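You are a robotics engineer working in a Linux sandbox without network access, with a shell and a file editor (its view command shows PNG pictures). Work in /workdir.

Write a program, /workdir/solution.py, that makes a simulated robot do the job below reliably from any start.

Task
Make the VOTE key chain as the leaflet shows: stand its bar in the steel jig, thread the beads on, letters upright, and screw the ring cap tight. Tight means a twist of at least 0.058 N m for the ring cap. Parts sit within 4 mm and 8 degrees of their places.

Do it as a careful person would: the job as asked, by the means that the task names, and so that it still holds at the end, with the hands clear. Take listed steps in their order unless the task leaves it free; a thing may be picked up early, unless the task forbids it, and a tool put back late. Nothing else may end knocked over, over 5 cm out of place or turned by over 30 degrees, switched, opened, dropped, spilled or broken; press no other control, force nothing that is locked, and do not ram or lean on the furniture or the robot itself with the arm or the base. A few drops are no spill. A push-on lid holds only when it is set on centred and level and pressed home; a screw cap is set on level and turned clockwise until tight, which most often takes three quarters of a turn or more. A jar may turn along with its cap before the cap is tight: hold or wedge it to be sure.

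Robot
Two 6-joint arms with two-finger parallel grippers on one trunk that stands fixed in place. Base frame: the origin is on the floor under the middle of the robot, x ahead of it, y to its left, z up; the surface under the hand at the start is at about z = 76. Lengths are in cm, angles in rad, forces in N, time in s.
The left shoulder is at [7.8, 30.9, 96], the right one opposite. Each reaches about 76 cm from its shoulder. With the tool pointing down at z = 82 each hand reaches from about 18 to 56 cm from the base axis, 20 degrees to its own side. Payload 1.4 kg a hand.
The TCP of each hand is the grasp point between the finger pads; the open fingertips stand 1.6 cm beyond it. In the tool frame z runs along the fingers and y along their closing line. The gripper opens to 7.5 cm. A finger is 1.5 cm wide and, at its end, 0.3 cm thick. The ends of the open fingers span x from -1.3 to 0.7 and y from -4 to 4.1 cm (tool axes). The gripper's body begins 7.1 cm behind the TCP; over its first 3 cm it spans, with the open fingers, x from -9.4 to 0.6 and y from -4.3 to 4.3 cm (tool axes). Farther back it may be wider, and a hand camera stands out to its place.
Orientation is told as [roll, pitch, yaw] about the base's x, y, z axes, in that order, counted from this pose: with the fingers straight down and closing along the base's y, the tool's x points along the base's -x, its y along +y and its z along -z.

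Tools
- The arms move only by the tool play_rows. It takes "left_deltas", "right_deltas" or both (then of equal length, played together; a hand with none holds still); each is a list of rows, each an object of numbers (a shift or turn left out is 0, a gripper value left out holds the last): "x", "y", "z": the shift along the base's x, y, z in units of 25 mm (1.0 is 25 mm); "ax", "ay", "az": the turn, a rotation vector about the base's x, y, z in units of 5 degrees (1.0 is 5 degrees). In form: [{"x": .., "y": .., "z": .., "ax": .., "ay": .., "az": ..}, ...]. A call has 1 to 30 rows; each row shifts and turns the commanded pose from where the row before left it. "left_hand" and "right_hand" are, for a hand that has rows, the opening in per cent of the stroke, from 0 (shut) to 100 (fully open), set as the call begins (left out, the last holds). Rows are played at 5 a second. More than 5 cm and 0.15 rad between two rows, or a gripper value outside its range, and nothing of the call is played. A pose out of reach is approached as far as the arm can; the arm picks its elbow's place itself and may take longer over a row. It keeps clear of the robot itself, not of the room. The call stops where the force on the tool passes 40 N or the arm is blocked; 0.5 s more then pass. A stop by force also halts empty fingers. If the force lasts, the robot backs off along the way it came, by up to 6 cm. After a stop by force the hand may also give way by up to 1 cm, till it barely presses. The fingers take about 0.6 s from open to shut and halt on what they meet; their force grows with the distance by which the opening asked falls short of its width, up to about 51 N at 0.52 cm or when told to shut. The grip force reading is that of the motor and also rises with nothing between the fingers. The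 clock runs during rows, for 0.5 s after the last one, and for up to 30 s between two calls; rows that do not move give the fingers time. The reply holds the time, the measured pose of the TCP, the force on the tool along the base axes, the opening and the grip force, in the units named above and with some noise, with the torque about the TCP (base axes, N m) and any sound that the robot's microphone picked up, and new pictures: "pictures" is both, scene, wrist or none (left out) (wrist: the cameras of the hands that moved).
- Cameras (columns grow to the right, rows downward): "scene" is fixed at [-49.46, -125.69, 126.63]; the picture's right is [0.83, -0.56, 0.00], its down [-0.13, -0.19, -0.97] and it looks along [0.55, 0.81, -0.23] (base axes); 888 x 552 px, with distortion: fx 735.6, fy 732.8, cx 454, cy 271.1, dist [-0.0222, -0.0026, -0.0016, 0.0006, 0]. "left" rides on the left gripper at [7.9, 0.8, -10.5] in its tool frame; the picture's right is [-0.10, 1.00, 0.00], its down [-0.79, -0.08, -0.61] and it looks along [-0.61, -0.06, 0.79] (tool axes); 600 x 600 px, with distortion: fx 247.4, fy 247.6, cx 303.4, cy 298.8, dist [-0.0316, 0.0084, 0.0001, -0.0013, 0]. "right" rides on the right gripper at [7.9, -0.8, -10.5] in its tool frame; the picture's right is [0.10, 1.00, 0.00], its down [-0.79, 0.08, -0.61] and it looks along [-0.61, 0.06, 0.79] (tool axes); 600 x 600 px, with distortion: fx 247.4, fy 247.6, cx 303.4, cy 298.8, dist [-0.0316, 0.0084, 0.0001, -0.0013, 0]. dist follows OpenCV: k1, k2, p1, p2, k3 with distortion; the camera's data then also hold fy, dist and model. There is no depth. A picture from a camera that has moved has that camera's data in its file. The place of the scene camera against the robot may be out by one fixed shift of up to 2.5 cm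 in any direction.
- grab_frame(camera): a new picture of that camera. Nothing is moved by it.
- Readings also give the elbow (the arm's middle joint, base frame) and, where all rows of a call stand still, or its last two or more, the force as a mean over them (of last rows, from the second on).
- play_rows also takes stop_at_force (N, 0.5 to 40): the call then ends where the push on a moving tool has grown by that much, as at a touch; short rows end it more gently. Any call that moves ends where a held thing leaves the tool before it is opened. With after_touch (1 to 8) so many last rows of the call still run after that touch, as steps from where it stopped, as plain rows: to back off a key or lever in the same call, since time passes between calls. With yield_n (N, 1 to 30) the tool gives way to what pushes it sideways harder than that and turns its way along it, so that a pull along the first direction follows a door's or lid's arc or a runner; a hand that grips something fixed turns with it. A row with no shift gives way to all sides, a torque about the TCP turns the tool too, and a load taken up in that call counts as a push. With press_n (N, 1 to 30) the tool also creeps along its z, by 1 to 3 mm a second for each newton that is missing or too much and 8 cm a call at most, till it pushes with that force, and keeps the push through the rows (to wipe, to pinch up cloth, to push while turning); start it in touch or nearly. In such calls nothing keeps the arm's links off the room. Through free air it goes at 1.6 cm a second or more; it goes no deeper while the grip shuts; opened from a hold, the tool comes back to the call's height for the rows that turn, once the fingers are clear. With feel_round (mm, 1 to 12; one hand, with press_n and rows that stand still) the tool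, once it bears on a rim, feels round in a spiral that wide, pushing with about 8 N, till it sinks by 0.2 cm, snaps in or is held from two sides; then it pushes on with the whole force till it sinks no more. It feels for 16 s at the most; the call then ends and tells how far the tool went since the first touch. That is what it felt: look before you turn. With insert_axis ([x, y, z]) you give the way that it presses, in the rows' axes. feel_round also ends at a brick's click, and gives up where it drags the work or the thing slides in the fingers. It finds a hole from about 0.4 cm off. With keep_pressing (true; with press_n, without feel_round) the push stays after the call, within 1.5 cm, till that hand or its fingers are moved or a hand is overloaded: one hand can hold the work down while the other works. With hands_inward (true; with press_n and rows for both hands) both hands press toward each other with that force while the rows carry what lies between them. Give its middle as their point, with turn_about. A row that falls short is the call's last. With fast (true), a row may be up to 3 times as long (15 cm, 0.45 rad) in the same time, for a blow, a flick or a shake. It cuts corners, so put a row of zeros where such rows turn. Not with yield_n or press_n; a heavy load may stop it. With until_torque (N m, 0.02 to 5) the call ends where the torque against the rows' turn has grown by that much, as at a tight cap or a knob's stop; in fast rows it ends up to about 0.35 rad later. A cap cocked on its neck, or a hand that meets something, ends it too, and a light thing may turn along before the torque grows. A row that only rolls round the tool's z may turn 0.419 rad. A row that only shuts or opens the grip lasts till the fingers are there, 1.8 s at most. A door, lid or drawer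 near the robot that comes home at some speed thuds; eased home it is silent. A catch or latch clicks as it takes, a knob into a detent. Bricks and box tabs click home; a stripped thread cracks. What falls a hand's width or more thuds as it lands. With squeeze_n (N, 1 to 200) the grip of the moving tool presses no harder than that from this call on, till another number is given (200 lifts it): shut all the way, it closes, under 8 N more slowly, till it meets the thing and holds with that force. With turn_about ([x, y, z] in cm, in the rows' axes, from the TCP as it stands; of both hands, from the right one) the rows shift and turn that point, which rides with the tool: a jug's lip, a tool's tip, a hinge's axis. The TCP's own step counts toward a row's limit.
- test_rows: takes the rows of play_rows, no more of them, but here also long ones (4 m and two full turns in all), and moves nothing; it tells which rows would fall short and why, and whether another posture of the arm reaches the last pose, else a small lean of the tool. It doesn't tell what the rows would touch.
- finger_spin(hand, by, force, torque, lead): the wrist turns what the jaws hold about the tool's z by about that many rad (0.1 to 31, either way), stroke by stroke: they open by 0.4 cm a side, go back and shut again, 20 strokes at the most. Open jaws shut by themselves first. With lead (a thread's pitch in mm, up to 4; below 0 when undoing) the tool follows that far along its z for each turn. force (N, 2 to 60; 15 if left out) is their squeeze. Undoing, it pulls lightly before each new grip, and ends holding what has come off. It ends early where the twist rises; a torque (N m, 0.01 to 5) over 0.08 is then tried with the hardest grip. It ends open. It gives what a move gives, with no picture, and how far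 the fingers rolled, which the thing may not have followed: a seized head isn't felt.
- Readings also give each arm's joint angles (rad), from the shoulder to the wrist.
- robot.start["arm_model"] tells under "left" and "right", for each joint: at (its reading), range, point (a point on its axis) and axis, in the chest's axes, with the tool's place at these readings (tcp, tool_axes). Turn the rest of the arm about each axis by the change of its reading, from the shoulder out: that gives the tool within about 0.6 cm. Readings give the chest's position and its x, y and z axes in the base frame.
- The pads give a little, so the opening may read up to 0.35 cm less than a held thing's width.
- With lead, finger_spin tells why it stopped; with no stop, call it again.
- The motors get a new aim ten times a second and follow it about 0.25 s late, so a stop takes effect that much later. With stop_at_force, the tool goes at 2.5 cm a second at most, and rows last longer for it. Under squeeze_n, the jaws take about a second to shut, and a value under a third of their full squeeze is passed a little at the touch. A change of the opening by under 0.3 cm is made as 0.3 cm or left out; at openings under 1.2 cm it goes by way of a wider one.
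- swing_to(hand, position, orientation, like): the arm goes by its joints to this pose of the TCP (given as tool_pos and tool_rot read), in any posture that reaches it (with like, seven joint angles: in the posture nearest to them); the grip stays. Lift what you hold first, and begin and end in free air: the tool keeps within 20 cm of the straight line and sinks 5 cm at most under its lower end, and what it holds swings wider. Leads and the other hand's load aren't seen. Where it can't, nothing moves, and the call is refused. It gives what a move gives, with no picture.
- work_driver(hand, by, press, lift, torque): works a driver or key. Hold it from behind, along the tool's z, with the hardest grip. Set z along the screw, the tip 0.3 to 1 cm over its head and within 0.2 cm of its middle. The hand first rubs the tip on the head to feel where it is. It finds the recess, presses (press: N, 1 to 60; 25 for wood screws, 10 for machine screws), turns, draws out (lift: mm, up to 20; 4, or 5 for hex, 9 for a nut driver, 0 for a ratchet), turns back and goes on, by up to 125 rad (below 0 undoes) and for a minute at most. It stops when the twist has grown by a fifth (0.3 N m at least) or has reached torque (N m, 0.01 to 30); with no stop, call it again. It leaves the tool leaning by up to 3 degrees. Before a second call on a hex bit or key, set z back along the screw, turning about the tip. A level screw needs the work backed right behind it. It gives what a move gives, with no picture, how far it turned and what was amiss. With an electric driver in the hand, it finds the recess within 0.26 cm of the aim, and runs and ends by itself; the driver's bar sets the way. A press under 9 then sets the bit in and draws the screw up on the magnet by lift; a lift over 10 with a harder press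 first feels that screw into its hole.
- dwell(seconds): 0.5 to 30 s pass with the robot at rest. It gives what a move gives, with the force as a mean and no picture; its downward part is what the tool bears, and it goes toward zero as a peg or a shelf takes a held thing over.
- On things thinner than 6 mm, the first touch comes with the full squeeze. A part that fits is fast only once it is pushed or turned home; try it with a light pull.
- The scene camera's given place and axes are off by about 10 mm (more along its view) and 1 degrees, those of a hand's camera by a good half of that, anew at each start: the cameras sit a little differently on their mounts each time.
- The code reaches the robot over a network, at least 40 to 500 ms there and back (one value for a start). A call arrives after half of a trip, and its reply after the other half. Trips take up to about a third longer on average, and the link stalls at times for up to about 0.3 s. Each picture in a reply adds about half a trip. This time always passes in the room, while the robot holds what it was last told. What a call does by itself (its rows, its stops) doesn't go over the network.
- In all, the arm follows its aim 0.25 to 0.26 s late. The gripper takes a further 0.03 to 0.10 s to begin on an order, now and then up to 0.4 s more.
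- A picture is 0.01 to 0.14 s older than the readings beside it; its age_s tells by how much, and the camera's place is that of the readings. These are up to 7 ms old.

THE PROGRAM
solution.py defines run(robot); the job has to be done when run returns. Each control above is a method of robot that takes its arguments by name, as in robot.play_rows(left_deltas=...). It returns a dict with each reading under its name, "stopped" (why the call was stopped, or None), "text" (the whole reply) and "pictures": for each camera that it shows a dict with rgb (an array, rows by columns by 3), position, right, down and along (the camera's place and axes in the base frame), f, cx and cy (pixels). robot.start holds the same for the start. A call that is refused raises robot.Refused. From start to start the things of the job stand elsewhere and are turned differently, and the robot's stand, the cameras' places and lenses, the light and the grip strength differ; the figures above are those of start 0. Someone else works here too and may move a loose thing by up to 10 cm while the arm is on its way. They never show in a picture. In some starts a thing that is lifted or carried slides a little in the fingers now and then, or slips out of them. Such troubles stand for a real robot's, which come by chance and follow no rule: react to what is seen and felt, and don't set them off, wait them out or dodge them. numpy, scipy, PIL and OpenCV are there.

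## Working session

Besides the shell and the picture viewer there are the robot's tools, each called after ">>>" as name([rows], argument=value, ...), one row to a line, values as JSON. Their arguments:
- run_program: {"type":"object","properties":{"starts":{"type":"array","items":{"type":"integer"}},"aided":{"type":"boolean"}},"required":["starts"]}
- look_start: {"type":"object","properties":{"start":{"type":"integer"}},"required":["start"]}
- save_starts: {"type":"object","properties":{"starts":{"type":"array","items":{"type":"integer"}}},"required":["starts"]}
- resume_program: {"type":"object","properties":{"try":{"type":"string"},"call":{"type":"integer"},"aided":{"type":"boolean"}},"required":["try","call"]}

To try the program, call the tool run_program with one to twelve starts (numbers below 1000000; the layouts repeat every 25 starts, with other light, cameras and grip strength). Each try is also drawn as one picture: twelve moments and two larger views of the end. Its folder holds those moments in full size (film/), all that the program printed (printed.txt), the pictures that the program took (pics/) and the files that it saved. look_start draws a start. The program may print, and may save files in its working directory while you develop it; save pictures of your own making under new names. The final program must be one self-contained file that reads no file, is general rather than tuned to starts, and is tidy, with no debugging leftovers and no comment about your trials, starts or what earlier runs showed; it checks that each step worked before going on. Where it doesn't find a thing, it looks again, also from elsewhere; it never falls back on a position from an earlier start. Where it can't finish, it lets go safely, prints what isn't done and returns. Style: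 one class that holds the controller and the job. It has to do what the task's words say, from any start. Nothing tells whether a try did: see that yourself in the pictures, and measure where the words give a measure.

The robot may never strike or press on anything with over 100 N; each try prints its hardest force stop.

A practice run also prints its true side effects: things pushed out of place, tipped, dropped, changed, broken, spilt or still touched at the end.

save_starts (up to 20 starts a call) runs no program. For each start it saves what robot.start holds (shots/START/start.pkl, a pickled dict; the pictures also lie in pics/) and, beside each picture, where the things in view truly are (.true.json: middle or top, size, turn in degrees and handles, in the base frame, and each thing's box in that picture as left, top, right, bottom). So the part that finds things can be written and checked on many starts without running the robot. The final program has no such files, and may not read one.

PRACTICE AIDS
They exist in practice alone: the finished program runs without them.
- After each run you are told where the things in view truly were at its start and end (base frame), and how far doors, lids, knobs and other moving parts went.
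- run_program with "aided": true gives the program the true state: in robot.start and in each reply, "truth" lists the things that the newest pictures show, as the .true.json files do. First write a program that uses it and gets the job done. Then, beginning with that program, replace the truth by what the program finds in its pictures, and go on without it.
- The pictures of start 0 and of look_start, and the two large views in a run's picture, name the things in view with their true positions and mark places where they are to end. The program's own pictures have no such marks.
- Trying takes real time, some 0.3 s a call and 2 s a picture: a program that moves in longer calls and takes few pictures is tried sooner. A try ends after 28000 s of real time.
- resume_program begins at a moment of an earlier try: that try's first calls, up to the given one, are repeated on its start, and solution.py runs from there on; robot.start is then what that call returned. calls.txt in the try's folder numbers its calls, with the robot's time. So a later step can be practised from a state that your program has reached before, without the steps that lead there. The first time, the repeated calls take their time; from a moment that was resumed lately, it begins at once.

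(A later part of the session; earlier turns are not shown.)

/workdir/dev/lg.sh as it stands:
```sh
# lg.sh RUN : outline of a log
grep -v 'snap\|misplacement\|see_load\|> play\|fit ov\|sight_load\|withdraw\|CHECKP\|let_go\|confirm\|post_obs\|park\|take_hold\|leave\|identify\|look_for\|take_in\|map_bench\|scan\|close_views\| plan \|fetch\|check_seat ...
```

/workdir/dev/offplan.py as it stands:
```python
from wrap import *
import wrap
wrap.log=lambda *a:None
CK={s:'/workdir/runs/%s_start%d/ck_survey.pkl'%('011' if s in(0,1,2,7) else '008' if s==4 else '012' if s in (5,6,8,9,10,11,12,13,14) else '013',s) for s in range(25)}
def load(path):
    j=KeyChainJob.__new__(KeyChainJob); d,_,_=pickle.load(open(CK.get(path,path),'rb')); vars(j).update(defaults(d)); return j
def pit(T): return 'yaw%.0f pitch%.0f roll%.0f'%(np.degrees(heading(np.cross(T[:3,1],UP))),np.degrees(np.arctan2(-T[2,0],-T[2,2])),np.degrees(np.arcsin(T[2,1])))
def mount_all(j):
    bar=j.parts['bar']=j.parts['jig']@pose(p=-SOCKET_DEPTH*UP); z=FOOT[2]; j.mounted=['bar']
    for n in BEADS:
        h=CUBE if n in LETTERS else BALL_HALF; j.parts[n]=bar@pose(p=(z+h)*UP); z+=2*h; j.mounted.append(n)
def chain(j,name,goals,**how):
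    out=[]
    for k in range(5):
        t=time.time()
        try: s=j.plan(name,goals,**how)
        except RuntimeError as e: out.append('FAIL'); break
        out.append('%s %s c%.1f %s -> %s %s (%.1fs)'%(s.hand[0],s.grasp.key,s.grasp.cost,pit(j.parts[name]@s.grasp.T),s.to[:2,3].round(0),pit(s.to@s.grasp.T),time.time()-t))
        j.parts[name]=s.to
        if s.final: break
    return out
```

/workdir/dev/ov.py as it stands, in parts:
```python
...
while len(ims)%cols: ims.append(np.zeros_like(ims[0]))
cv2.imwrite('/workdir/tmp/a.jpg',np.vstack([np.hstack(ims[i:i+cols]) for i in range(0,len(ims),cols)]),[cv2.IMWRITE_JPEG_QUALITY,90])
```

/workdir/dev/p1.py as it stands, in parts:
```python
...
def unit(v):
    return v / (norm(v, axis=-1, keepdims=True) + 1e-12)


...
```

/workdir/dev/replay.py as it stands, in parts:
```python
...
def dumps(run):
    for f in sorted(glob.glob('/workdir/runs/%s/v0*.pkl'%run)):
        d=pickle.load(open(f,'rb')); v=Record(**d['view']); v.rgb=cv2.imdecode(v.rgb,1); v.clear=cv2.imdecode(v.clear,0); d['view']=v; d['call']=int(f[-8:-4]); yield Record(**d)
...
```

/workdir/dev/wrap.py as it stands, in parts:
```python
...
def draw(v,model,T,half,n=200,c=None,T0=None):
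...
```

```bash
cd /workdir; awk '$1>=94 && $1<=143' runs/019_start1/log.txt | cut -c1-260 | head -130
```

```text
  94  181.7 c 72.3          > play l 16  p [28.76 42.3  96.78] F [-0.2  0.2 -1.5] M [-0.05 -0.06 -0.01] w 7.5 0.0  
  95  185.8 c 72.7        > play r 16 {'right_hand': 40.0} p [44.67  1.32 82.87] F [-0.5  0.2  1.3] M [-0.01 -0.02 -0.05] w 2.99 0.0  
  96  185.8 c 72.7        >snap right
  96  185.8 c 72.7        confirm first round ({hand=right})
  96  185.8 c 72.8          fit ov33 round_model r s=0.67 turn [-0.74  0.92 -0.  ] shift [-0.02  0.03  0.01]
  96  185.8 c 72.8           truth first round[45.3  0.8 77.5] y-91.0 t0 err[0.7 0.2 0.6] dyaw33 tilt0 | bar[44.3 -6.7 83.2] y-81.0 t0 err[-0.3 -0.1  0. ] dyaw0 tilt0
  97  186.8 c 72.8        > play r 1  p [44.56  1.19 82.61] F [0.9 1.4 1.2] M [-0.07 -0.01 -0.03] w 2.99 0.0  
  97  186.8 c 72.8        take_hold first round right {key=(waist,31) opening=3.00 cost=0.00}
  98  187.9 c 72.8          > play r 3  p [44.5   1.22 80.71] F [ 0.  -0.4  1.7] M [-0.02  0.02 -0.01] w 2.99 0.1  
  99  187.9 c 72.8          >snap right
  99  187.9 c 72.8          confirm first round ({hand=right})
  99  187.9 c 72.9            fit ov34 round_model r s=0.45 turn [-12.09 -17.21  -0.  ] shift [-0.01  0.05  0.03]
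  99  187.9 c 72.9             truth first round[45.3  0.8 77.5] y-91.0 t0 err[0.6 0.7 0.9] dyaw31 tilt21 | bar[44.3 -6.7 83.2] y-81.0 t0 err[-0.3 -0.1  0. ] dyaw0 tilt0
 100  190.5 c 72.9          > play r 9  p [44.31  1.87 78.23] F [-1.7 -2.5  4. ] M [0.05 0.01 0.05] w 2.99 0.0  
 101  192.3 c 72.9          > play r 6  p [44.25  1.75 78.22] F [-1.  -2.9  2.9] M [0.01 0.03 0.03] w 2.99 0.1  
 102  194.0 c 72.9          > play r 1 {'squeeze_n': 25.0, 'right_hand': 0.0} p [44.16  1.62 78.2 ] F [0.3 0.7 2.8] M [-0.07  0.06  0.07] w 1.62 21.6  
 103  195.9 c 72.9        > play r 7  p [44.2   1.56 80.99] F [ 2.1  2.8 -2.3] M [ 0.04  0.   -0.03] w 1.62 21.7  
 104  195.9 c 72.9        >snap right
 104  195.9 c 73.0        see_load right ({hand=right})
 104  195.9 c 73.0          fit ov35 round_model r s=0.62 turn [-0.81 -7.9   0.43] shift [0.   0.09 0.02]
 104  195.9 c 73.0          fit ov36 round_model r s=0.30 turn [ 4.6  16.83 -2.17] shift [0.09 0.08 0.01]
 104  195.9 c 73.0           truth first round[45.2  0.9 80.2] y-89.0 t0 err[ 1.8 -0.2  2. ] dyaw27 tilt28 | bar[44.3 -6.7 83.2] y-81.0 t0 err[-0.3 -0.1  0. ] dyaw0 tilt0
 104  195.9 c 73.0     = fetch (right,[[44.64 -7.62 80.15] z[-0. -0.  1.]])
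 104  195.9 c 73.0    feed right [[44.64 -7.62 90.3 ] z[-0. -0.  1.]] [[44.64 -7.62 80.15] z[-0. -0.  1.]] {} 1.10 0.60 0.10
 105  199.2 c 73.3      > play r 11  p [43.81 -6.69 93.3 ] F [ 3.2  2.4 -0.5] M [-0.01 -0.02 -0.04] w 1.62 21.3  
 105  199.2 c 73.3      post_observer right [44.64 -7.62 90.1 ] ([[43.91 -7.8  91.91] z[ 0.7   0.1  -0.71]],[[43.91 -7.8  93.21] z[ 0.7   0.1  -0.71]],[[43.91 -7.8  81.06] z[ 0.7   0.1  -0.71]])
 106  203.3 c 73.6        > play l 16  p [44.21  3.91 94.87] F [-3.8  1.2 -0.6] M [0.03 0.03 0.01] w 7.5 0.1  
 107  204.9 c 73.6      > play r 5  p [43.59 -6.8  92.  ] F [-0.6  0.4  1.4] M [-0.03  0.05 -0.02] w 1.62 22.0  
 107  204.9 c 73.6      sight_load right {} True
 108  204.9 c 73.7        >snap right
 108  204.9 c 73.7        see_load right ({hand=right})
 108  204.9 c 73.7          fit ov37 round_model r s=0.58 turn [ 2.55 -1.84 -0.76] shift [ 0.04  0.09 -0.02]
 108  204.9 c 73.7          fit ov38 round_model r s=0.42 turn [  1.23 -15.14  -0.22] shift [-0.19  0.12  0.14]
 108  204.9 c 73.8           truth first round[44.  -6.8 91. ] y-69.0 t28 err[2.2 0.1 0.1] dyaw32 tilt3 | bar[44.3 -6.7 83.2] y-81.0 t0 err[-0.3 -0.1  0. ] dyaw0 tilt0
 108  204.9 c 73.8        misplacement {hand=right} {} 0.12
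 108  204.9 c 73.8          fit ov39 bar_model(2.4,) r s=0.56 turn [ 0.02  0.   -0.01] shift [ 0.02 -0.09  0.02]
 108  204.9 c 73.8         = misplacement [-0.02  0.09 -0.02]
 109  204.9 c 73.8        >snap left
 109  204.9 c 73.8        misplacement {hand=left} {} 0.25
 109  204.9 c 73.9          fit ov40 bar_model(2.4,) l s=0.81 turn [-0.   -0.23 -0.07] shift [ 0.03 -0.03  0.08]
 109  204.9 c 73.9         = misplacement [-0.02  0.03 -0.08]
 109  204.9 c 73.9        fit ov41 round_model l s=0.25 turn [0. 0. 0.] shift [ 0.05  0.01 -0.01]
 109  204.9 c 73.9        see_load right ({hand=right},{hand=left})
 109  204.9 c 73.9          fit ov42 round_model rl s=0.50 turn [ 0.3  -0.49 -0.08] shift [ 0.02  0.   -0.  ]
 109  204.9 c 74.0          fit ov43 round_model rl s=0.39 turn [-0.01 -4.11  0.47] shift [-0.02  0.05  0.09]
 109  204.9 c 74.0           truth first round[44.  -6.8 91. ] y-69.0 t28 err[ 2.7  1.1 -0.2] dyaw32 tilt4 | bar[44.3 -6.7 83.2] y-81.0 t0 err[-0.3 -0.1  0. ] dyaw0 tilt0
 110  207.1 c 74.0      > play r 6  p [43.58 -6.86 92.01] F [0.2 0.8 1.6] M [-0.02 -0.01  0.01] w 1.62 22.1  
 110  207.1 c 74.0      sight_load right {} True
 111  207.1 c 74.0        >snap right
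 111  207.1 c 74.0        see_load right ({hand=right})
 111  207.1 c 74.0          fit ov44 round_model r s=0.54 turn [ 1.63 -0.48 -0.09] shift [ 0.02 -0.01  0.  ]
 111  207.1 c 74.0          fit ov45 round_model r s=0.48 turn [  2.29 -10.62   0.23] shift [-0.29  0.01  0.19]
 111  207.1 c 74.0           truth first round[44.  -6.9 91. ] y-69.0 t31 err[ 2.5  1.2 -0.5] dyaw33 tilt2 | bar[44.3 -6.7 83.2] y-81.0 t0 err[-0.3 -0.1  0. ] dyaw0 tilt0
 111  207.1 c 74.0        misplacement {hand=right} {} 0.12
 111  207.1 c 74.1          fit ov46 bar_model(2.4,) r s=0.59 turn [ 0.34  0.07 -0.11] shift [0.02 0.03 0.08]
 111  207.1 c 74.1         = misplacement [-0.03 -0.01 -0.08]
 112  207.1 c 74.1        >snap left
 112  207.1 c 74.1        misplacement {hand=left} {} 0.25
 112  207.1 c 74.1          fit ov47 bar_model(2.4,) l s=0.81 turn [-0.01 -0.24 -0.08] shift [ 0.03 -0.02  0.06]
 112  207.1 c 74.1         = misplacement [-0.02  0.02 -0.06]
 112  207.1 c 74.1        fit ov48 round_model l s=0.23 turn [0. 0. 0.] shift [-0.02 -0.    0.01]
 112  207.1 c 74.1        see_load right ({hand=right},{hand=left})
 112  207.1 c 74.2          fit ov49 round_model rl s=0.48 turn [ 0.41 -0.12  0.03] shift [-0.02 -0.01  0.  ]
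 112  207.1 c 74.2          fit ov50 round_model rl s=0.41 turn [ 0.7  -1.78  0.29] shift [0.01 0.07 0.08]
 112  207.1 c 74.2           truth first round[44.  -6.9 91. ] y-69.0 t31 err[ 1.8  0.9 -1.3] dyaw33 tilt2 | bar[44.3 -6.7 83.2] y-81.0 t0 err[-0.3 -0.1  0. ] dyaw0 tilt0
 113  209.3 c 74.2      > play r 6  p [43.55 -6.73 92.16] F [ 0.5 -0.6  2. ] M [-0.05  0.06  0.02] w 1.62 21.0  
 113  209.3 c 74.2      sight_load right {} True
 114  209.3 c 74.2        >snap right
 114  209.3 c 74.3        see_load right ({hand=right})
 114  209.3 c 74.3          fit ov51 round_model r s=0.53 turn [ 0.02  0.79 -0.23] shift [-0.    0.04  0.01]
 114  209.3 c 74.3          fit ov52 round_model r s=0.43 turn [ 0.97 -9.47  1.3 ] shift [-0.09  0.09  0.14]
 114  209.3 c 74.3           truth first round[44.  -6.9 91.1] y-69.0 t31 err[ 1.5  2.3 -0.9] dyaw33 tilt1 | bar[44.3 -6.7 83.2] y-81.0 t0 err[-0.3 -0.1  0. ] dyaw0 tilt0
 114  209.3 c 74.3        misplacement {hand=right} {} 0.12
 114  209.3 c 74.3          fit ov53 bar_model(2.4,) r s=0.57 turn [-0.07 -0.01  0.02] shift [0.02 0.12 0.11]
 114  209.3 c 74.3         = misplacement [-0.02 -0.12 -0.11]
 115  209.3 c 74.3        >snap left
 115  209.3 c 74.4        misplacement {hand=left} {} 0.25
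 115  209.3 c 74.4          fit ov54 bar_model(2.4,) l s=0.81 turn [-0.   -0.19 -0.06] shift [ 0.02 -0.02  0.07]
 115  209.3 c 74.4         = misplacement [-0.01  0.02 -0.07]
 115  209.3 c 74.4        fit ov55 round_model l s=0.33 turn [0. 0. 0.] shift [-0.01 -0.    0.  ]
 115  209.3 c 74.4        see_load right ({hand=right},{hand=left})
 115  209.3 c 74.5          fit ov56 round_model rl s=0.48 turn [ 0.02  0.83 -0.07] shift [ 0. -0. -0.]
 115  209.3 c 74.5          fit ov57 round_model rl s=0.38 turn [-0.03 -2.1   0.52] shift [0.05 0.1  0.07]
 115  209.3 c 74.5           truth first round[44.  -6.9 91. ] y-69.0 t32 err[ 1.2  1.1 -1. ] dyaw33 tilt2 | bar[44.3 -6.7 83.2] y-81.0 t0 err[-0.3 -0.1  0. ] dyaw0 tilt0
 116  211.5 c 74.5      > play r 6  p [43.73 -6.62 92.24] F [1.2 0.7 1.3] M [-0.01  0.09 -0.01] w 1.62 21.7  
 116  211.5 c 74.5      sight_load right {} True
 117  211.5 c 74.5        >snap right
 117  211.5 c 74.5        see_load right ({hand=right})
 117  211.5 c 74.6          fit ov58 round_model r s=0.52 turn [-1.19 -0.41  0.36] shift [ 0.03 -0.03  0.  ]
 117  211.5 c 74.6          fit ov59 round_model r s=0.46 turn [  1.89 -12.44   1.39] shift [-0.2   0.01  0.16]
 117  211.5 c 74.6           truth first round[44.2 -6.8 91.2] y-69.0 t30 err[ 1.5  1.  -2.1] dyaw34 tilt1 | bar[44.3 -6.7 83.2] y-81.0 t0 err[-0.3 -0.1  0. ] dyaw0 tilt0
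 117  211.5 c 74.6        misplacement {hand=right} {} 0.12
 117  211.5 c 74.6          fit ov60 bar_model(2.4,) r s=0.51 turn [ 0.02  0.   -0.01] shift [ 0.   -0.    0.01]
 117  211.5 c 74.6         = misplacement [-0.    0.   -0.01]
 118  211.5 c 74.6        >snap left
 118  211.5 c 74.7        misplacement {hand=left} {} 0.25
 118  211.5 c 74.7          fit ov61 bar_model(2.4,) l s=0.81 turn [-0.   -0.21 -0.07] shift [ 0.02 -0.02  0.06]
 118  211.5 c 74.7         = misplacement [-0.01  0.02 -0.06]
 118  211.5 c 74.7        fit ov62 round_model l s=0.25 turn [0. 0. 0.] shift [-0.04 -0.01  0.01]
 118  211.5 c 74.7        see_load right ({hand=right},{hand=left})
 118  211.5 c 74.7          fit ov63 round_model rl s=0.45 turn [ 0.02 -0.23  0.14] shift [ 0.01 -0.   -0.01]
 118  211.5 c 74.8          fit ov64 round_model rl s=0.38 turn [ 0.61 -4.03  0.77] shift [0.08 0.11 0.04]
 118  211.5 c 74.8           truth first round[44.2 -6.8 91.2] y-69.0 t30 err[ 1.2  0.8 -2.1] dyaw34 tilt1 | bar[44.3 -6.7 83.2] y-81.0 t0 err[-0.3 -0.1  0. ] dyaw0 tilt0
 119  214.5 c 74.8      > play r 10  p [44.51 -6.23 91.33] F [-1.7 -0.8  7.2] M [-0.03  0.    0.03] w 1.62 21.6  
 120  217.5 c 74.8      > play r 12  p [43.7  -6.79 92.3 ] F [-0.3  1.1  2.1] M [-0.08  0.06 -0.03] w 1.62 21.1  
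 120  217.5 c 74.8      sight_load right {} True
 121  217.5 c 74.8        >snap right
 121  217.5 c 74.8        see_load right ({hand=right})
 121  217.5 c 74.8          fit ov65 round_model r s=0.52 turn [ 0.92  0.49 -0.4 ] shift [-0.    0.03 -0.03]
 121  217.5 c 74.9          fit ov66 round_model r s=0.47 turn [ 2.28 -9.8   0.92] shift [-0.25  0.06  0.15]
 121  217.5 c 74.9           truth first round[44.1 -6.9 91.3] y-69.0 t30 err[ 1.8  0.5 -2.7] dyaw33 tilt1 | bar[44.3 -6.7 83.2] y-81.0 t0 err[-0.3 -0.1  0. ] dyaw0 tilt0
 121  217.5 c 74.9        misplacement {hand=right} {} 0.12
 121  217.5 c 74.9          fit ov67 bar_model(2.4,) r s=0.51 turn [ 0.08  0.02 -0.03] shift [-0.02  0.11 -0.01]
 121  217.5 c 74.9         = misplacement [ 0.02 -0.11  0.01]
 122  217.5 c 74.9        >snap left
 122  217.5 c 74.9        misplacement {hand=left} {} 0.25
 122  217.5 c 74.9          fit ov68 bar_model(2.4,) l s=0.81 turn [-0.   -0.19 -0.06] shift [ 0.04 -0.02  0.06]
 122  217.5 c 74.9         = misplacement [-0.03  0.02 -0.06]
 122  217.5 c 75.0        fit ov69 round_model l s=0.28 turn [0. 0. 0.] shift [-0.08 -0.01  0.02]
 122  217.5 c 75.0        see_load right ({hand=right},{hand=left})
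 122  217.5 c 75.0          fit ov70 round_model rl s=0.46 turn [ 0.18 -0.1  -0.05] shift [ 0.02 -0.   -0.  ]
 122  217.5 c 75.0          fit ov71 round_model rl s=0.41 turn [ 1.08 -3.25  0.24] shift [0.02 0.08 0.08]
 122  217.5 c 75.0           truth first round[44.1 -6.9 91.3] y-69.0 t30 err[ 1.4 -0.8 -2.5] dyaw33 tilt1 | bar[44.3 -6.7 83.2] y-81.0 t0 err[-0.3 -0.1  0. ] dyaw0 tilt0
 123  219.7 c 75.0      > play r 6  p [43.69 -6.45 92.22] F [0.5 0.5 1.5] M [0.01 0.06 0.02] w 1.62 21.4  
 123  219.7 c 75.0      sight_load right {} True
 124  219.7 c 75.1        >snap right
 124  219.7 c 75.1        see_load right ({hand=right})
 124  219.7 c 75.1          fit ov72 round_model r s=0.48 turn [-1.1  -1.71  0.98] shift [0.08 0.07 0.01]
 124  219.7 c 75.1          fit ov73 round_model r s=0.46 turn [  2.48 -11.13   1.16] shift [-0.13  0.01  0.15]
 124  219.7 c 75.1           truth first round[44.2 -6.6 91.2] y-69.0 t30 err[ 1.1  0.3 -2.2] dyaw34 tilt2 | bar[44.3 -6.7 83.2] y-81.0 t0 err[-0.3 -0.1  0. ] dyaw0 tilt0
```

```bash
cd /workdir; awk '$1>=188 && $1<=224' runs/019_start13/log.txt | cut -c1-250 | grep -v '>snap\|misplacement {' | head -90
```

```text
 188  401.8 c160.9        see_load left ({hand=left})
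 188  401.8 c160.9          fit ov30 round_model l s=0.50 turn [-7.59  5.03  1.01] shift [-0.02 -0.14 -0.07]
 188  401.8 c160.9          fit ov31 round_model l s=0.51 turn [-9.1   5.23  0.56] shift [-0.04 -0.18 -0.1 ]
 188  401.8 c160.9           truth first round[46.9 24.4 80.1] y170.0 t0 err[-0.5 -2.6  0.5] dyaw-41 tilt9 | bar[46.9 -8.8 83.2] y-75.0 t0 err[ 1.6 -1.7  0. ] dyaw1 tilt0
 188  401.8 c160.9      put_down left [[38.  -5.  76.7] z[0. 0. 1.]]
 188  401.8 c160.9        park right
 189  405.6 c161.0          > play r 14  p [ 31.7  -41.35  97.1 ] F [ 1.7 -0.6  0.2] M [-0.03 -0.04  0.05] w 3.0 0.0  
 190  410.4 c161.1        > play l 20  p [38.41 -3.38 80.98] F [-3.2  3.4 -0.2] M [-0.02  0.06 -0.02] w 1.65 22.1  
 191  411.6 c161.1        > play l 3  p [38.38 -3.34 79.55] F [-1.2  0.6  1. ] M [0.01 0.05 0.01] w 1.65 22.1  
 192  411.6 c161.1        see_load left ({hand=left})
 192  411.6 c161.2          fit ov32 round_model l s=0.48 turn [-0.42 -0.2   0.31] shift [ 0.02 -0.   -0.08]
 192  411.6 c161.2          fit ov33 round_model l s=0.50 turn [-0.13 -1.   -0.02] shift [ 0.19 -0.01 -0.24]
 192  411.6 c161.2           truth first round[38.2 -3.8 78.4] y-77.0 t9 err[ 2.4 -1.9  0.6] dyaw-41 tilt1 | bar[46.9 -8.8 83.2] y-75.0 t0 err[ 1.6 -1.7  0. ] dyaw1 tilt0
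 193  413.7 c161.2        > play l 6  p [38.44 -3.27 77.87] F [ 2.9 -3.6  2.9] M [0.02 0.04 0.02] w 1.65 21.8  
 193  413.7 c161.2        let_go left [[38.  -5.  76.7] z[0. 0. 1.]]
 194  415.0 c161.2          > play l 1 {'left_hand': 36.0} p [38.42 -3.3  77.88] F [0.3 0.8 0.2] M [0.01 0.04 0.02] w 2.73 0.1  
 194  415.0 c161.2          withdraw left
 195  417.5 c161.2            > play l 9  p [37.64 -3.3  81.55] F [ 1.3 -1.4 -1.5] M [-0.01 -0.03 -0.01] w 2.73 0.1  
 195  417.5 c161.2      find_again first round
 196  419.6 c161.5        > play l 6  p [42.21 -4.03 83.56] F [ 1.9 -1.9 -0.9] M [-0.12  0.04  0.  ] w 2.73 0.0  
 198  422.7 c161.7        > play l 10  p [39.91 -6.54 83.22] F [ 2.3 -2.7 -1.3] M [0.02 0.07 0.06] w 2.73 0.2  
 200  426.0 c162.0        > play l 11  p [36.55 -5.84 83.86] F [ 1.6 -1.3  0.4] M [0.05 0.02 0.02] w 2.73 0.0  
 201  426.0 c162.0        identify (first round) ({hand=left},{hand=left},{hand=left}) ([38.  -5.  76.7]) 0.36
 201  426.0 c163.6         = identify ()
 201  426.0 c163.6      plan first round list144 92.30 {('right', ('waist', 15)), ('right', ('waist', 35)), ('right', ('waist', 4)), ('right', ('waist', 10)), ('right', ('waist', 24)), ('right', ('waist', 30)), ('right', ('waist', 36)), ('right', ('w
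 201  426.0 c178.7       = plan {key=(right,(waist,30)) grasp={key=(waist,30) opening=3.00 cost=0.00} to=[[ 46.35 -10.41  80.15] z[-0. -0.  1.]] final=True}
 201  426.0 c178.7      pick first round right {key=(waist,30) opening=3.00 cost=0.00}
 201  426.0 c178.7        park left
 202  447.7 c178.9          > play l 20  p [29.14 42.45 96.83] F [2.6 2.6 1.2] M [ 0.02  0.   -0.02] w 2.73 0.1  
 203  451.8 c179.0        > play r 16 {'right_hand': 40.0} p [36.83 -2.52 82.73] F [-1.2 -0.8  1.1] M [-0.03  0.02  0.04] w 3.0 0.2  
 204  451.8 c179.0        confirm first round ({hand=right})
 204  451.8 c179.1          fit ov34 round_model r s=0.57 turn [2.09 0.26 0.  ] shift [ 0.    0.05 -0.12]
 204  451.8 c179.1           truth first round[38.1 -3.7 76.7] y-77.0 t0 err[ 1.8 -2.   0.4] dyaw-24 tilt0 | bar[46.9 -8.8 83.2] y-75.0 t0 err[ 1.6 -1.7  0. ] dyaw1 tilt0
 205  453.0 c179.1        > play r 2  p [36.89 -2.45 82.17] F [ 0.7 -0.3  1.8] M [-0.03  0.06  0.01] w 3.0 0.1  
 205  453.0 c179.1        take_hold first round right {key=(waist,30) opening=3.00 cost=0.00}
 206  454.3 c179.1          > play r 3  p [36.89 -2.37 80.2 ] F [ 0.  -0.2  1.6] M [-0.01  0.06  0.02] w 3.0 0.1  
 207  454.3 c179.1          confirm first round ({hand=right})
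 207  454.3 c179.1            fit ov35 round_model r s=0.54 turn [ 2.91  4.51 -0.  ] shift [ 0.12 -0.05 -0.05]
 207  454.3 c179.1             truth first round[38.1 -3.7 76.7] y-77.0 t0 err[ 3.  -2.5 -0.1] dyaw-24 tilt0 | bar[46.9 -8.8 83.2] y-75.0 t0 err[ 1.6 -1.7  0. ] dyaw1 tilt0
 208  456.6 c179.1          > play r 7  p [37.17 -2.43 78.4 ] F [-4.4  0.   8.7] M [-0.17  0.16 -0.09] w 3.0 0.3  
 209  458.4 c179.1          > play r 5  p [37.22 -2.44 78.38] F [-4.4 -0.3 10.1] M [-0.17  0.12 -0.02] w 3.0 0.6  
 210  460.0 c179.1          > play r 1 {'squeeze_n': 25.0, 'right_hand': 0.0} p [37.28 -2.42 78.37] F [-5.8  0.3  8.9] M [-0.08  0.07  0.02] w 1.65 21.3  
 211  462.0 c179.1        > play r 7  p [37.33 -2.39 81.06] F [-1.4 -2.9  0.4] M [0.06 0.01 0.04] w 1.65 21.1  
 212  462.0 c179.2        see_load right ({hand=right})
 212  462.0 c179.2          fit ov36 round_model r s=0.51 turn [ 0.41 -1.48  0.15] shift [ 0.01 -0.03  0.02]
 212  462.0 c179.2          fit ov37 round_model r s=0.62 turn [-1.75 -4.84  0.36] shift [ 0.21 -0.06  0.09]
 212  462.0 c179.2           truth first round[38.4 -3.7 79.3] y-78.0 t0 err[ 2.5 -2.6  1.6] dyaw-23 tilt5 | bar[46.9 -8.8 83.2] y-75.0 t0 err[ 1.6 -1.7  0. ] dyaw1 tilt0
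 212  462.0 c179.2     = fetch (right,[[ 46.35 -10.41  80.15] z[-0. -0.  1.]])
 212  462.0 c179.2    feed right [[ 46.35 -10.41  90.3 ] z[-0. -0.  1.]] [[ 46.35 -10.41  80.15] z[-0. -0.  1.]] {} 1.10 0.60 0.10
 213  465.3 c179.4      > play r 11  p [45.85 -8.21 94.1 ] F [-0.2  1.5  1.9] M [-0.03  0.02 -0.04] w 1.65 20.8  
 213  465.3 c179.4      post_observer right [ 46.35 -10.41  90.1 ] ([[ 45.63 -10.58  92.13] z[ 0.63  0.16 -0.76]],[[ 45.63 -10.58  93.43] z[ 0.63  0.16 -0.76]],[[ 45.63 -10.58  81.28] z[ 0.63  0.16 -0.76]])
 214  469.5 c179.6        > play l 17  p [44.27  0.71 97.93] F [-3.1  1.  -0.4] M [0.01 0.05 0.05] w 2.73 0.1  
 215  471.2 c179.6      > play r 5  p [45.77 -8.3  92.73] F [-0.9  0.   2.4] M [-0.01  0.02 -0.02] w 1.65 20.5  
 215  471.2 c179.6      sight_load right {} True
 216  471.2 c179.6        see_load right ({hand=right})
 216  471.2 c179.6          fit ov38 round_model r s=0.58 turn [-0.08 -0.28  0.63] shift [-0.    0.13 -0.04]
 216  471.2 c179.7          fit ov39 round_model r s=0.36 turn [  3.71 -10.64  -0.5 ] shift [ 0.16  0.01 -0.29]
 216  471.2 c179.7           truth first round[46.4 -8.9 90.8] y-51.0 t5 err[ 5.2 -0.4  0.7] dyaw-22 tilt0 | bar[46.9 -8.8 83.2] y-75.0 t0 err[ 1.6 -1.7  0. ] dyaw1 tilt0
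 216  471.2 c179.7          fit ov40 bar_model(2.4,) r s=0.56 turn [ 0.29  0.08 -0.12] shift [ 0.06 -0.05  0.1 ]
 216  471.2 c179.7         = misplacement [-0.06  0.06 -0.1 ]
 217  471.2 c179.8          fit ov41 bar_model(2.4,) l s=0.78 turn [-0.03  0.11  0.04] shift [ 0.03 -0.01  0.06]
 217  471.2 c179.8         = misplacement [-0.04  0.01 -0.06]
 217  471.2 c179.8        fit ov42 round_model l s=0.21 turn [0. 0. 0.] shift [-0.03 -0.01  0.01]
 217  471.2 c179.8        see_load right ({hand=right},{hand=left})
 217  471.2 c179.8          fit ov43 round_model rl s=0.48 turn [ 0.01 -0.04  0.17] shift [ 0.    0.01 -0.  ]
 217  471.2 c179.8          fit ov44 round_model rl s=0.46 turn [ 0.12 -0.88  0.11] shift [0.   0.01 0.  ]
 217  471.2 c179.8           truth first round[46.4 -8.9 90.8] y-51.0 t5 err[ 4.3  0.3 -0.2] dyaw-22 tilt0 | bar[46.9 -8.8 83.2] y-75.0 t0 err[ 1.6 -1.7  0. ] dyaw1 tilt0
 218  473.7 c179.8      > play r 6  p [45.95 -8.38 92.92] F [-1.3 -0.6  1.1] M [-0.01  0.06  0.01] w 1.65 20.9  
 218  473.7 c179.8      sight_load right {} True
 219  473.7 c179.9        see_load right ({hand=right})
 219  473.7 c179.9          fit ov45 round_model r s=0.58 turn [0.13 0.03 0.06] shift [ 0.01  0.02 -0.01]
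 219  473.7 c179.9          fit ov46 round_model r s=0.41 turn [  4.46 -16.23   0.21] shift [ 0.09 -0.15 -0.22]
 219  473.7 c179.9           truth first round[46.5 -9.  91. ] y-51.0 t6 err[ 5.   0.6 -0.4] dyaw-23 tilt0 | bar[46.9 -8.8 83.2] y-75.0 t0 err[ 1.6 -1.7  0. ] dyaw1 tilt0
 219  473.7 c180.0          fit ov47 bar_model(2.4,) r s=0.57 turn [ 0.09  0.02 -0.04] shift [0.   0.02 0.01]
 219  473.7 c180.0         = misplacement [-0.   -0.02 -0.01]
 220  473.7 c180.0          fit ov48 bar_model(2.4,) l s=0.77 turn [-0.02  0.07  0.02] shift [ 0.03 -0.02  0.06]
 220  473.7 c180.0         = misplacement [-0.03  0.02 -0.06]
 220  473.7 c180.0        fit ov49 round_model l s=0.29 turn [0. 0. 0.] shift [-0.04 -0.01  0.01]
 220  473.7 c180.0        see_load right ({hand=right},{hand=left})
 220  473.7 c180.1          fit ov50 round_model rl s=0.50 turn [-0.01  0.8   0.03] shift [ 0.01  0.01 -0.01]
 220  473.7 c180.1          fit ov51 round_model rl s=0.48 turn [-0.23  1.15  0.06] shift [ 0.    0.02 -0.01]
 220  473.7 c180.1           truth first round[46.5 -9.  91. ] y-51.0 t6 err[ 4.7  0.4 -0.4] dyaw-23 tilt1 | bar[46.9 -8.8 83.2] y-75.0 t0 err[ 1.6 -1.7  0. ] dyaw1 tilt0
 221  476.2 c180.1      > play r 6  p [46.07 -8.49 93.  ] F [-0.2 -0.1  1.9] M [ 0.    0.02 -0.02] w 1.65 20.8  
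 221  476.2 c180.1      sight_load right {} True
 222  476.2 c180.2        see_load right ({hand=right})
 222  476.2 c180.2          fit ov52 round_model r s=0.55 turn [ 0.24 -0.35  0.08] shift [ 0.01  0.   -0.01]
 222  476.2 c180.2          fit ov53 round_model r s=0.55 turn [ 0.31 -1.29  0.15] shift [ 0.14  0.03 -0.04]
 222  476.2 c180.2           truth first round[46.7 -9.  91.1] y-51.0 t5 err[ 4.2 -0.5 -0.7] dyaw-23 tilt0 | bar[46.9 -8.8 83.2] y-75.0 t0 err[ 1.6 -1.7  0. ] dyaw1 tilt0
 222  476.2 c180.2          fit ov54 bar_model(2.4,) r s=0.57 turn [ 0.26  0.07 -0.11] shift [-0.01 -0.02 -0.04]
 222  476.2 c180.2         = misplacement [0.01 0.03 0.04]
```

```bash
cd /workdir; cat > /tmp/side.py <<'EOF'
from replay import *
ims=[]
for run in sys.argv[1:]:
    seen=set()
    for d in dumps(run):
        v=d.view; l=d.load[OTHER[v.hand]]
        if l is None or l.seat is None: continue
        T=d.tools[OTHER[v.hand]]@l.T
        key=(l.name,tuple((v.T[:3,3]/2).round()))
        if key in seen or l.name=='bar': continue
        seen.add(key)
        im=W.draw(v,None,T,2.6,260,T[:3,3]-0.5*UP)
        sight=unit(T[:3,3]-v.T[:3,3]); loc=d.tools[OTHER[v.hand]][:3,:3].T@sight
        cv2.putText(im,'%s %d %s'%(run[4:],d.call,l.name),(3,14),0,0.45,(255,0,0),1,cv2.LINE_AA)
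        cv2.putText(im,'%s d%.0f'%(loc.round(2),norm(T[:3,3]-v.T[:3,3])),(3,252),0,0.45,(255,0,0),1,cv2.LINE_AA)
        ims.append(im)
ims=ims[:24]
while len(ims)%6: ims.append(ims[0]*0)
cv2.imwrite('/workdir/tmp/a.jpg',np.vstack([np.hstack(ims[i:i+6]) for i in range(0,len(ims),6)])[:,:,::-1],[1,90])
EOF
./py /tmp/side.py 019_start1 019_start2 019_start5 019_start13
```

```text
(no output)
```

View /workdir/tmp/a.jpg

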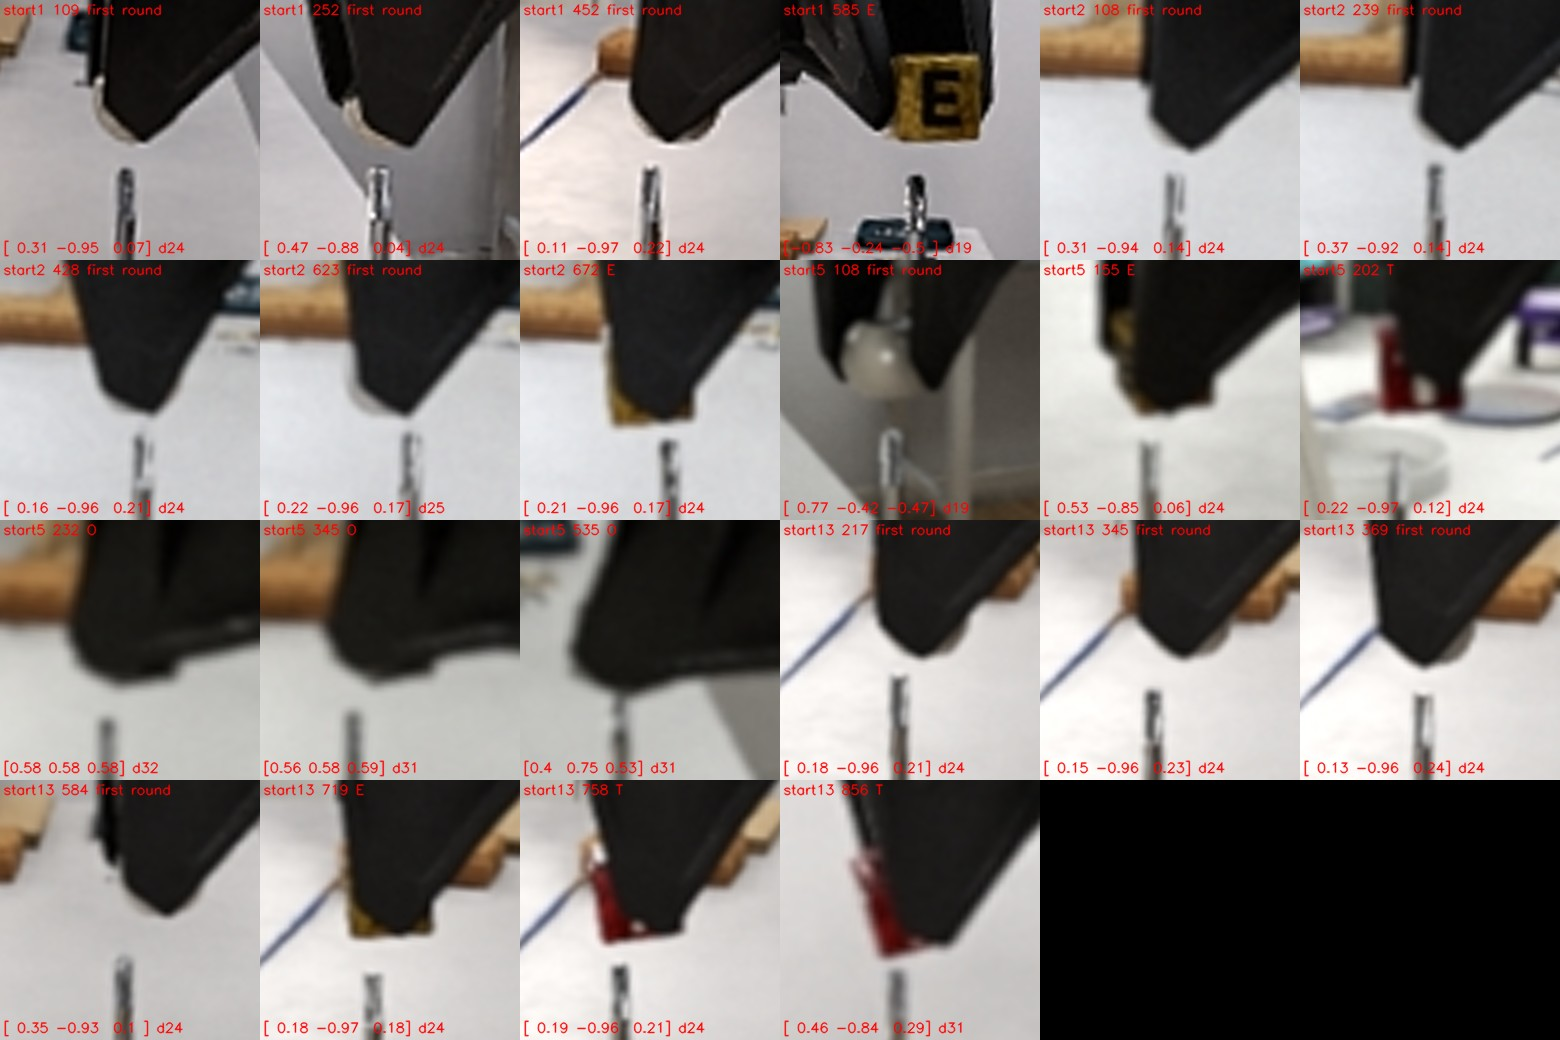

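```bash
cd /workdir; awk '$1>=738 && $1<=775' runs/019_start13/log.txt | cut -c1-230 | grep -v '>snap\|misplacement\|bar_model\|see_load\|sight_load' | sed 's/ c *[0-9.]*  */ /; s/| bar\[.*//' | head -70
```

```text
 738 1478.7 > play r 1 {'right_hand': 34.67} p [46.16 -8.17 83.16] F [1.8 0.3 0.9] M [0.01 0.05 0.02] w 2.67 0.1  
 738 1478.7 withdraw right
 739 1481.2 > play r 9  p [42.29 -9.6  82.89] F [ 3.   0.9 -1. ] M [-0.01  0.07  0.  ] w 2.67 0.0  
 741 1481.2 check_seated E ({hand=right},{hand=left})
 741 1481.2 CHECKPOINT thread3_741 call 741
 741 1481.2 TRUTH jig[46.9 -8.8 77.1] y106.0 t0 err[-0.4 -1.4  0. ] dyaw0 tilt0 
 741 1481.2 square_up E
 741 1481.2 TRUTH jig[46.9 -8.8 77.1] y106.0 t0 err[-0.4 -1.4  0. ] dyaw0 tilt0 
 741 1481.2 thread T
 741 1481.2 fetch T list12 92.45
 741 1481.2 plan T list12 92.45 {('right', ('letters', 15)), ('right', ('letters', 35)), ('right', ('letters', 4)), ('right', ('letters', 10)), ('right', ('letters', 29)), ('right', ('letters', 41)), ('right', ('letter
 741 1481.2 = plan {key=(right,(letters,29)) grasp={key=(letters,29) opening=2.50 cost=0.80} to=[[ 46.34 -10.48  83.4 ] z[ 0. -0.  1.]] final=True}
 741 1481.2 pick T right {key=(letters,29) opening=2.50 cost=0.80}
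 741 1481.2 park left
 742 1486.4 > play l 17  p [29.14 42.21 97.07] F [1.8 1.  1.1] M [ 0.02 -0.04  0.03] w 2.73 0.1  
 743 1487.2 > play r 1 {'right_hand': 33.33} p [42.28 -9.6  82.89] F [ 2.1  1.  -1.2] M [ 0.    0.07 -0.01] w 2.67 0.1  
 744 1491.2 > play r 16 {'right_hand': 33.33} p [38.13 20.63 83.9 ] F [-5.7 -6.9  0.3] M [ 0.04 -0.06 -0.08] w 2.67 0.0  
 745 1491.2 confirm T ({hand=right})
 745 1491.2 fit ov347 cube_model('T',) r s=0.71 turn [ 2.03 -0.2   0.6 ] shift [ 0.01 -0.05 -0.12]
 745 1491.2 truth T[39.6 20.7 76.8] y-6.0 t0 err[ 0.9 -0.4 -0.2] dyaw-1 tilt0 
 746 1492.5 > play r 2  p [38.14 20.46 83.25] F [-0.4 -0.1  2.1] M [-0.04  0.   -0.03] w 2.67 0.0  
 746 1492.5 take_hold T right {key=(letters,29) opening=2.50 cost=0.80}
 747 1493.8 > play r 3  p [38.19 20.54 81.25] F [-0.2 -1.6  1.3] M [-0.04  0.06  0.  ] w 2.67 0.0  
 748 1493.8 confirm T ({hand=right})
 748 1493.8 fit ov348 cube_model('T',) r s=0.73 turn [-0.45  0.32 -0.21] shift [-0.03  0.01 -0.03]
 748 1493.8 truth T[39.6 20.7 76.8] y-6.0 t0 err[ 0.6 -0.3 -0.4] dyaw-1 tilt0 
 749 1495.8 > play r 6  p [38.39 20.9  79.08] F [0.4 0.2 1.5] M [-0.03  0.03 -0.02] w 2.67 0.1  
 750 1497.3 > play r 4  p [38.42 20.93 78.93] F [-3.8 -4.2  1.8] M [ 0.01 -0.01 -0.02] w 2.67 0.1  
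 751 1498.7 > play r 1 {'squeeze_n': 25.0, 'right_hand': 0.0} p [38.41 21.   78.85] F [-0.2 -0.6  1.6] M [-0.03  0.02  0.03] w 1.68 23.6  
 752 1500.6 > play r 6  p [38.4  21.03 81.26] F [ 1.8  3.6 -2.7] M [ 0.03 -0.02  0.01] w 1.68 24.4  
 753 1500.6 fit ov349 cube_model('T',) r s=0.68 turn [ 7.02  0.1  -0.9 ] shift [-0.12 -0.16  0.33]
 753 1500.6 fit ov350 cube_model('T',) r s=0.68 turn [ 7.29 -0.9  -0.13] shift [-0.14 -0.32  0.39]
 753 1500.6 truth T[39.4 20.7 79.2] y-7.0 t0 err[ 0.4 -1.2  3. ] dyaw-1 tilt7 
 753 1500.6 = fetch (right,[[ 46.34 -10.48  83.4 ] z[ 0. -0.  1.]])
 753 1500.6 feed right [[ 46.34 -10.48  90.45] z[ 0. -0.  1.]] [[ 46.34 -10.48  83.4 ] z[ 0. -0.  1.]] {} 1.10 0.60 0.10
 754 1504.1 > play r 12  p [45.81 -8.62 93.74] F [3.1 2.4 0. ] M [ 0.03 -0.01  0.03] w 1.68 23.6  
 754 1504.1 post_observer right [ 46.34 -10.48  90.1 ] ([[ 45.8 -10.7  92.1] z[ 0.49  0.12 -0.86]],[[ 45.8 -10.7  93.4] z[ 0.49  0.12 -0.86]],[[ 45.8  -10.7   84.35] z[ 0.49  0.12 -0.86]])
 755 1508.4 > play l 17  p [44.55  0.5  97.91] F [-3.7  0.9 -0.5] M [0.06 0.01 0.03] w 2.73 0.0  
 756 1510.0 > play r 5  p [45.65 -8.51 92.72] F [-0.2 -2.1  1.5] M [-0.01  0.06  0.07] w 1.68 23.5  
 757 1510.0 fit ov351 cube_model('T',) r s=0.65 turn [ 0.28 -0.34  0.16] shift [-0.   -0.05 -0.05]
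 757 1510.0 fit ov352 cube_model('T',) r s=0.65 turn [ 0.26 -0.29  0.17] shift [ 0.03 -0.04 -0.07]
 757 1510.0 truth T[46.6 -9.2 91. ] y-73.0 t7 err[-2.5  0.4  2.6] dyaw-0 tilt0 
 758 1510.0 fit ov355 cube_model('T',) l s=0.34 turn [0. 0. 0.] shift [ 0.25  0.07 -0.13]
 758 1510.0 fit ov356 cube_model('T',) rl s=0.58 turn [-0.36  1.17  0.1 ] shift [ 0.01  0.   -0.02]
 758 1510.0 fit ov357 cube_model('T',) rl s=0.60 turn [-0.47  1.84  0.02] shift [ 0.    0.   -0.02]
 758 1510.0 truth T[46.6 -9.2 91. ] y-73.0 t7 err[0.1 1.  1.2] dyaw-0 tilt1 
 759 1512.6 > play r 6  p [45.7  -8.47 92.74] F [1.1 1.3 0.6] M [0.01 0.02 0.04] w 1.68 23.6  
 760 1512.6 fit ov358 cube_model('T',) r s=0.65 turn [ 0.2  -0.9   0.08] shift [ 0.   -0.02 -0.  ]
 760 1512.6 fit ov359 cube_model('T',) r s=0.65 turn [ 0.26 -1.14  0.12] shift [ 0.02 -0.01 -0.  ]
 760 1512.6 truth T[46.7 -9.1 91. ] y-73.0 t7 err[-0.4  0.2  1.3] dyaw-0 tilt0 
 761 1512.6 fit ov362 cube_model('T',) l s=0.29 turn [0. 0. 0.] shift [ 0.22  0.06 -0.11]
 761 1512.6 fit ov363 cube_model('T',) rl s=0.57 turn [-0.01 -0.01  0.08] shift [ 0.02  0.01 -0.01]
 761 1512.6 fit ov364 cube_model('T',) rl s=0.57 turn [-0.18  0.46  0.09] shift [ 0.01  0.01 -0.01]
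 761 1512.6 truth T[46.7 -9.1 91. ] y-73.0 t7 err[ 2.3 -1.3 -0.4] dyaw-0 tilt0 
 762 1515.1 > play r 6  p [45.5  -8.27 92.88] F [-0.6  0.  -1.5] M [-0.02  0.    0.  ] w 1.68 24.0  
 763 1515.1 fit ov365 cube_model('T',) r s=0.65 turn [-0.08  0.12 -0.02] shift [-0.    0.01  0.03]
 763 1515.1 fit ov366 cube_model('T',) r s=0.66 turn [-0.01 -0.06 -0.01] shift [-0.07 -0.01  0.06]
 763 1515.1 truth T[46.5 -9.  91.2] y-73.0 t7 err[ 2.3 -0.2 -0.7] dyaw-0 tilt0 
 764 1515.1 fit ov369 cube_model('T',) l s=0.14 turn [0. 0. 0.] shift [ 0.15  0.04 -0.08]
 765 1517.6 > play r 6  p [45.63 -8.19 93.07] F [-0.2  0.1  1.5] M [-0.04  0.04 -0.04] w 1.68 23.7  
 766 1517.6 fit ov370 cube_model('T',) r s=0.65 turn [ 0.17 -0.35  0.13] shift [-0.   -0.03 -0.01]
 766 1517.6 fit ov371 cube_model('T',) r s=0.65 turn [ 0.3  -0.87  0.14] shift [-0.05 -0.04  0.02]
 766 1517.6 truth T[46.6 -8.9 91.4] y-73.0 t7 err[ 2.6 -1.  -1. ] dyaw-0 tilt0 
 767 1517.6 fit ov374 cube_model('T',) l s=0.11 turn [0. 0. 0.] shift [ 0.28  0.08 -0.15]
 768 1520.9 > play r 10  p [46.39 -7.71 92.  ] F [-1.  -1.1  7.7] M [ 0.   -0.01  0.03] w 1.68 23.6  
 769 1523.9 > play r 12  p [45.58 -8.3  92.93] F [1.1 0.6 1. ] M [-0.06  0.04 -0.01] w 1.68 23.5  
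 770 1523.9 fit ov375 cube_model('T',) r s=0.66 turn [-0.12  0.2  -0.01] shift [-0.    0.02  0.02]
 770 1523.9 fit ov376 cube_model('T',) r s=0.66 turn [-0.1   0.28 -0.05] shift [-0.02  0.02  0.03]
 770 1523.9 truth T[46.5 -9.  91.2] y-73.0 t8 err[ 2.8 -0.9 -0.4] dyaw-1 tilt1 
 771 1523.9 fit ov379 cube_model('T',) l s=0.17 turn [0. 0. 0.] shift [ 0.13  0.04 -0.07]
```

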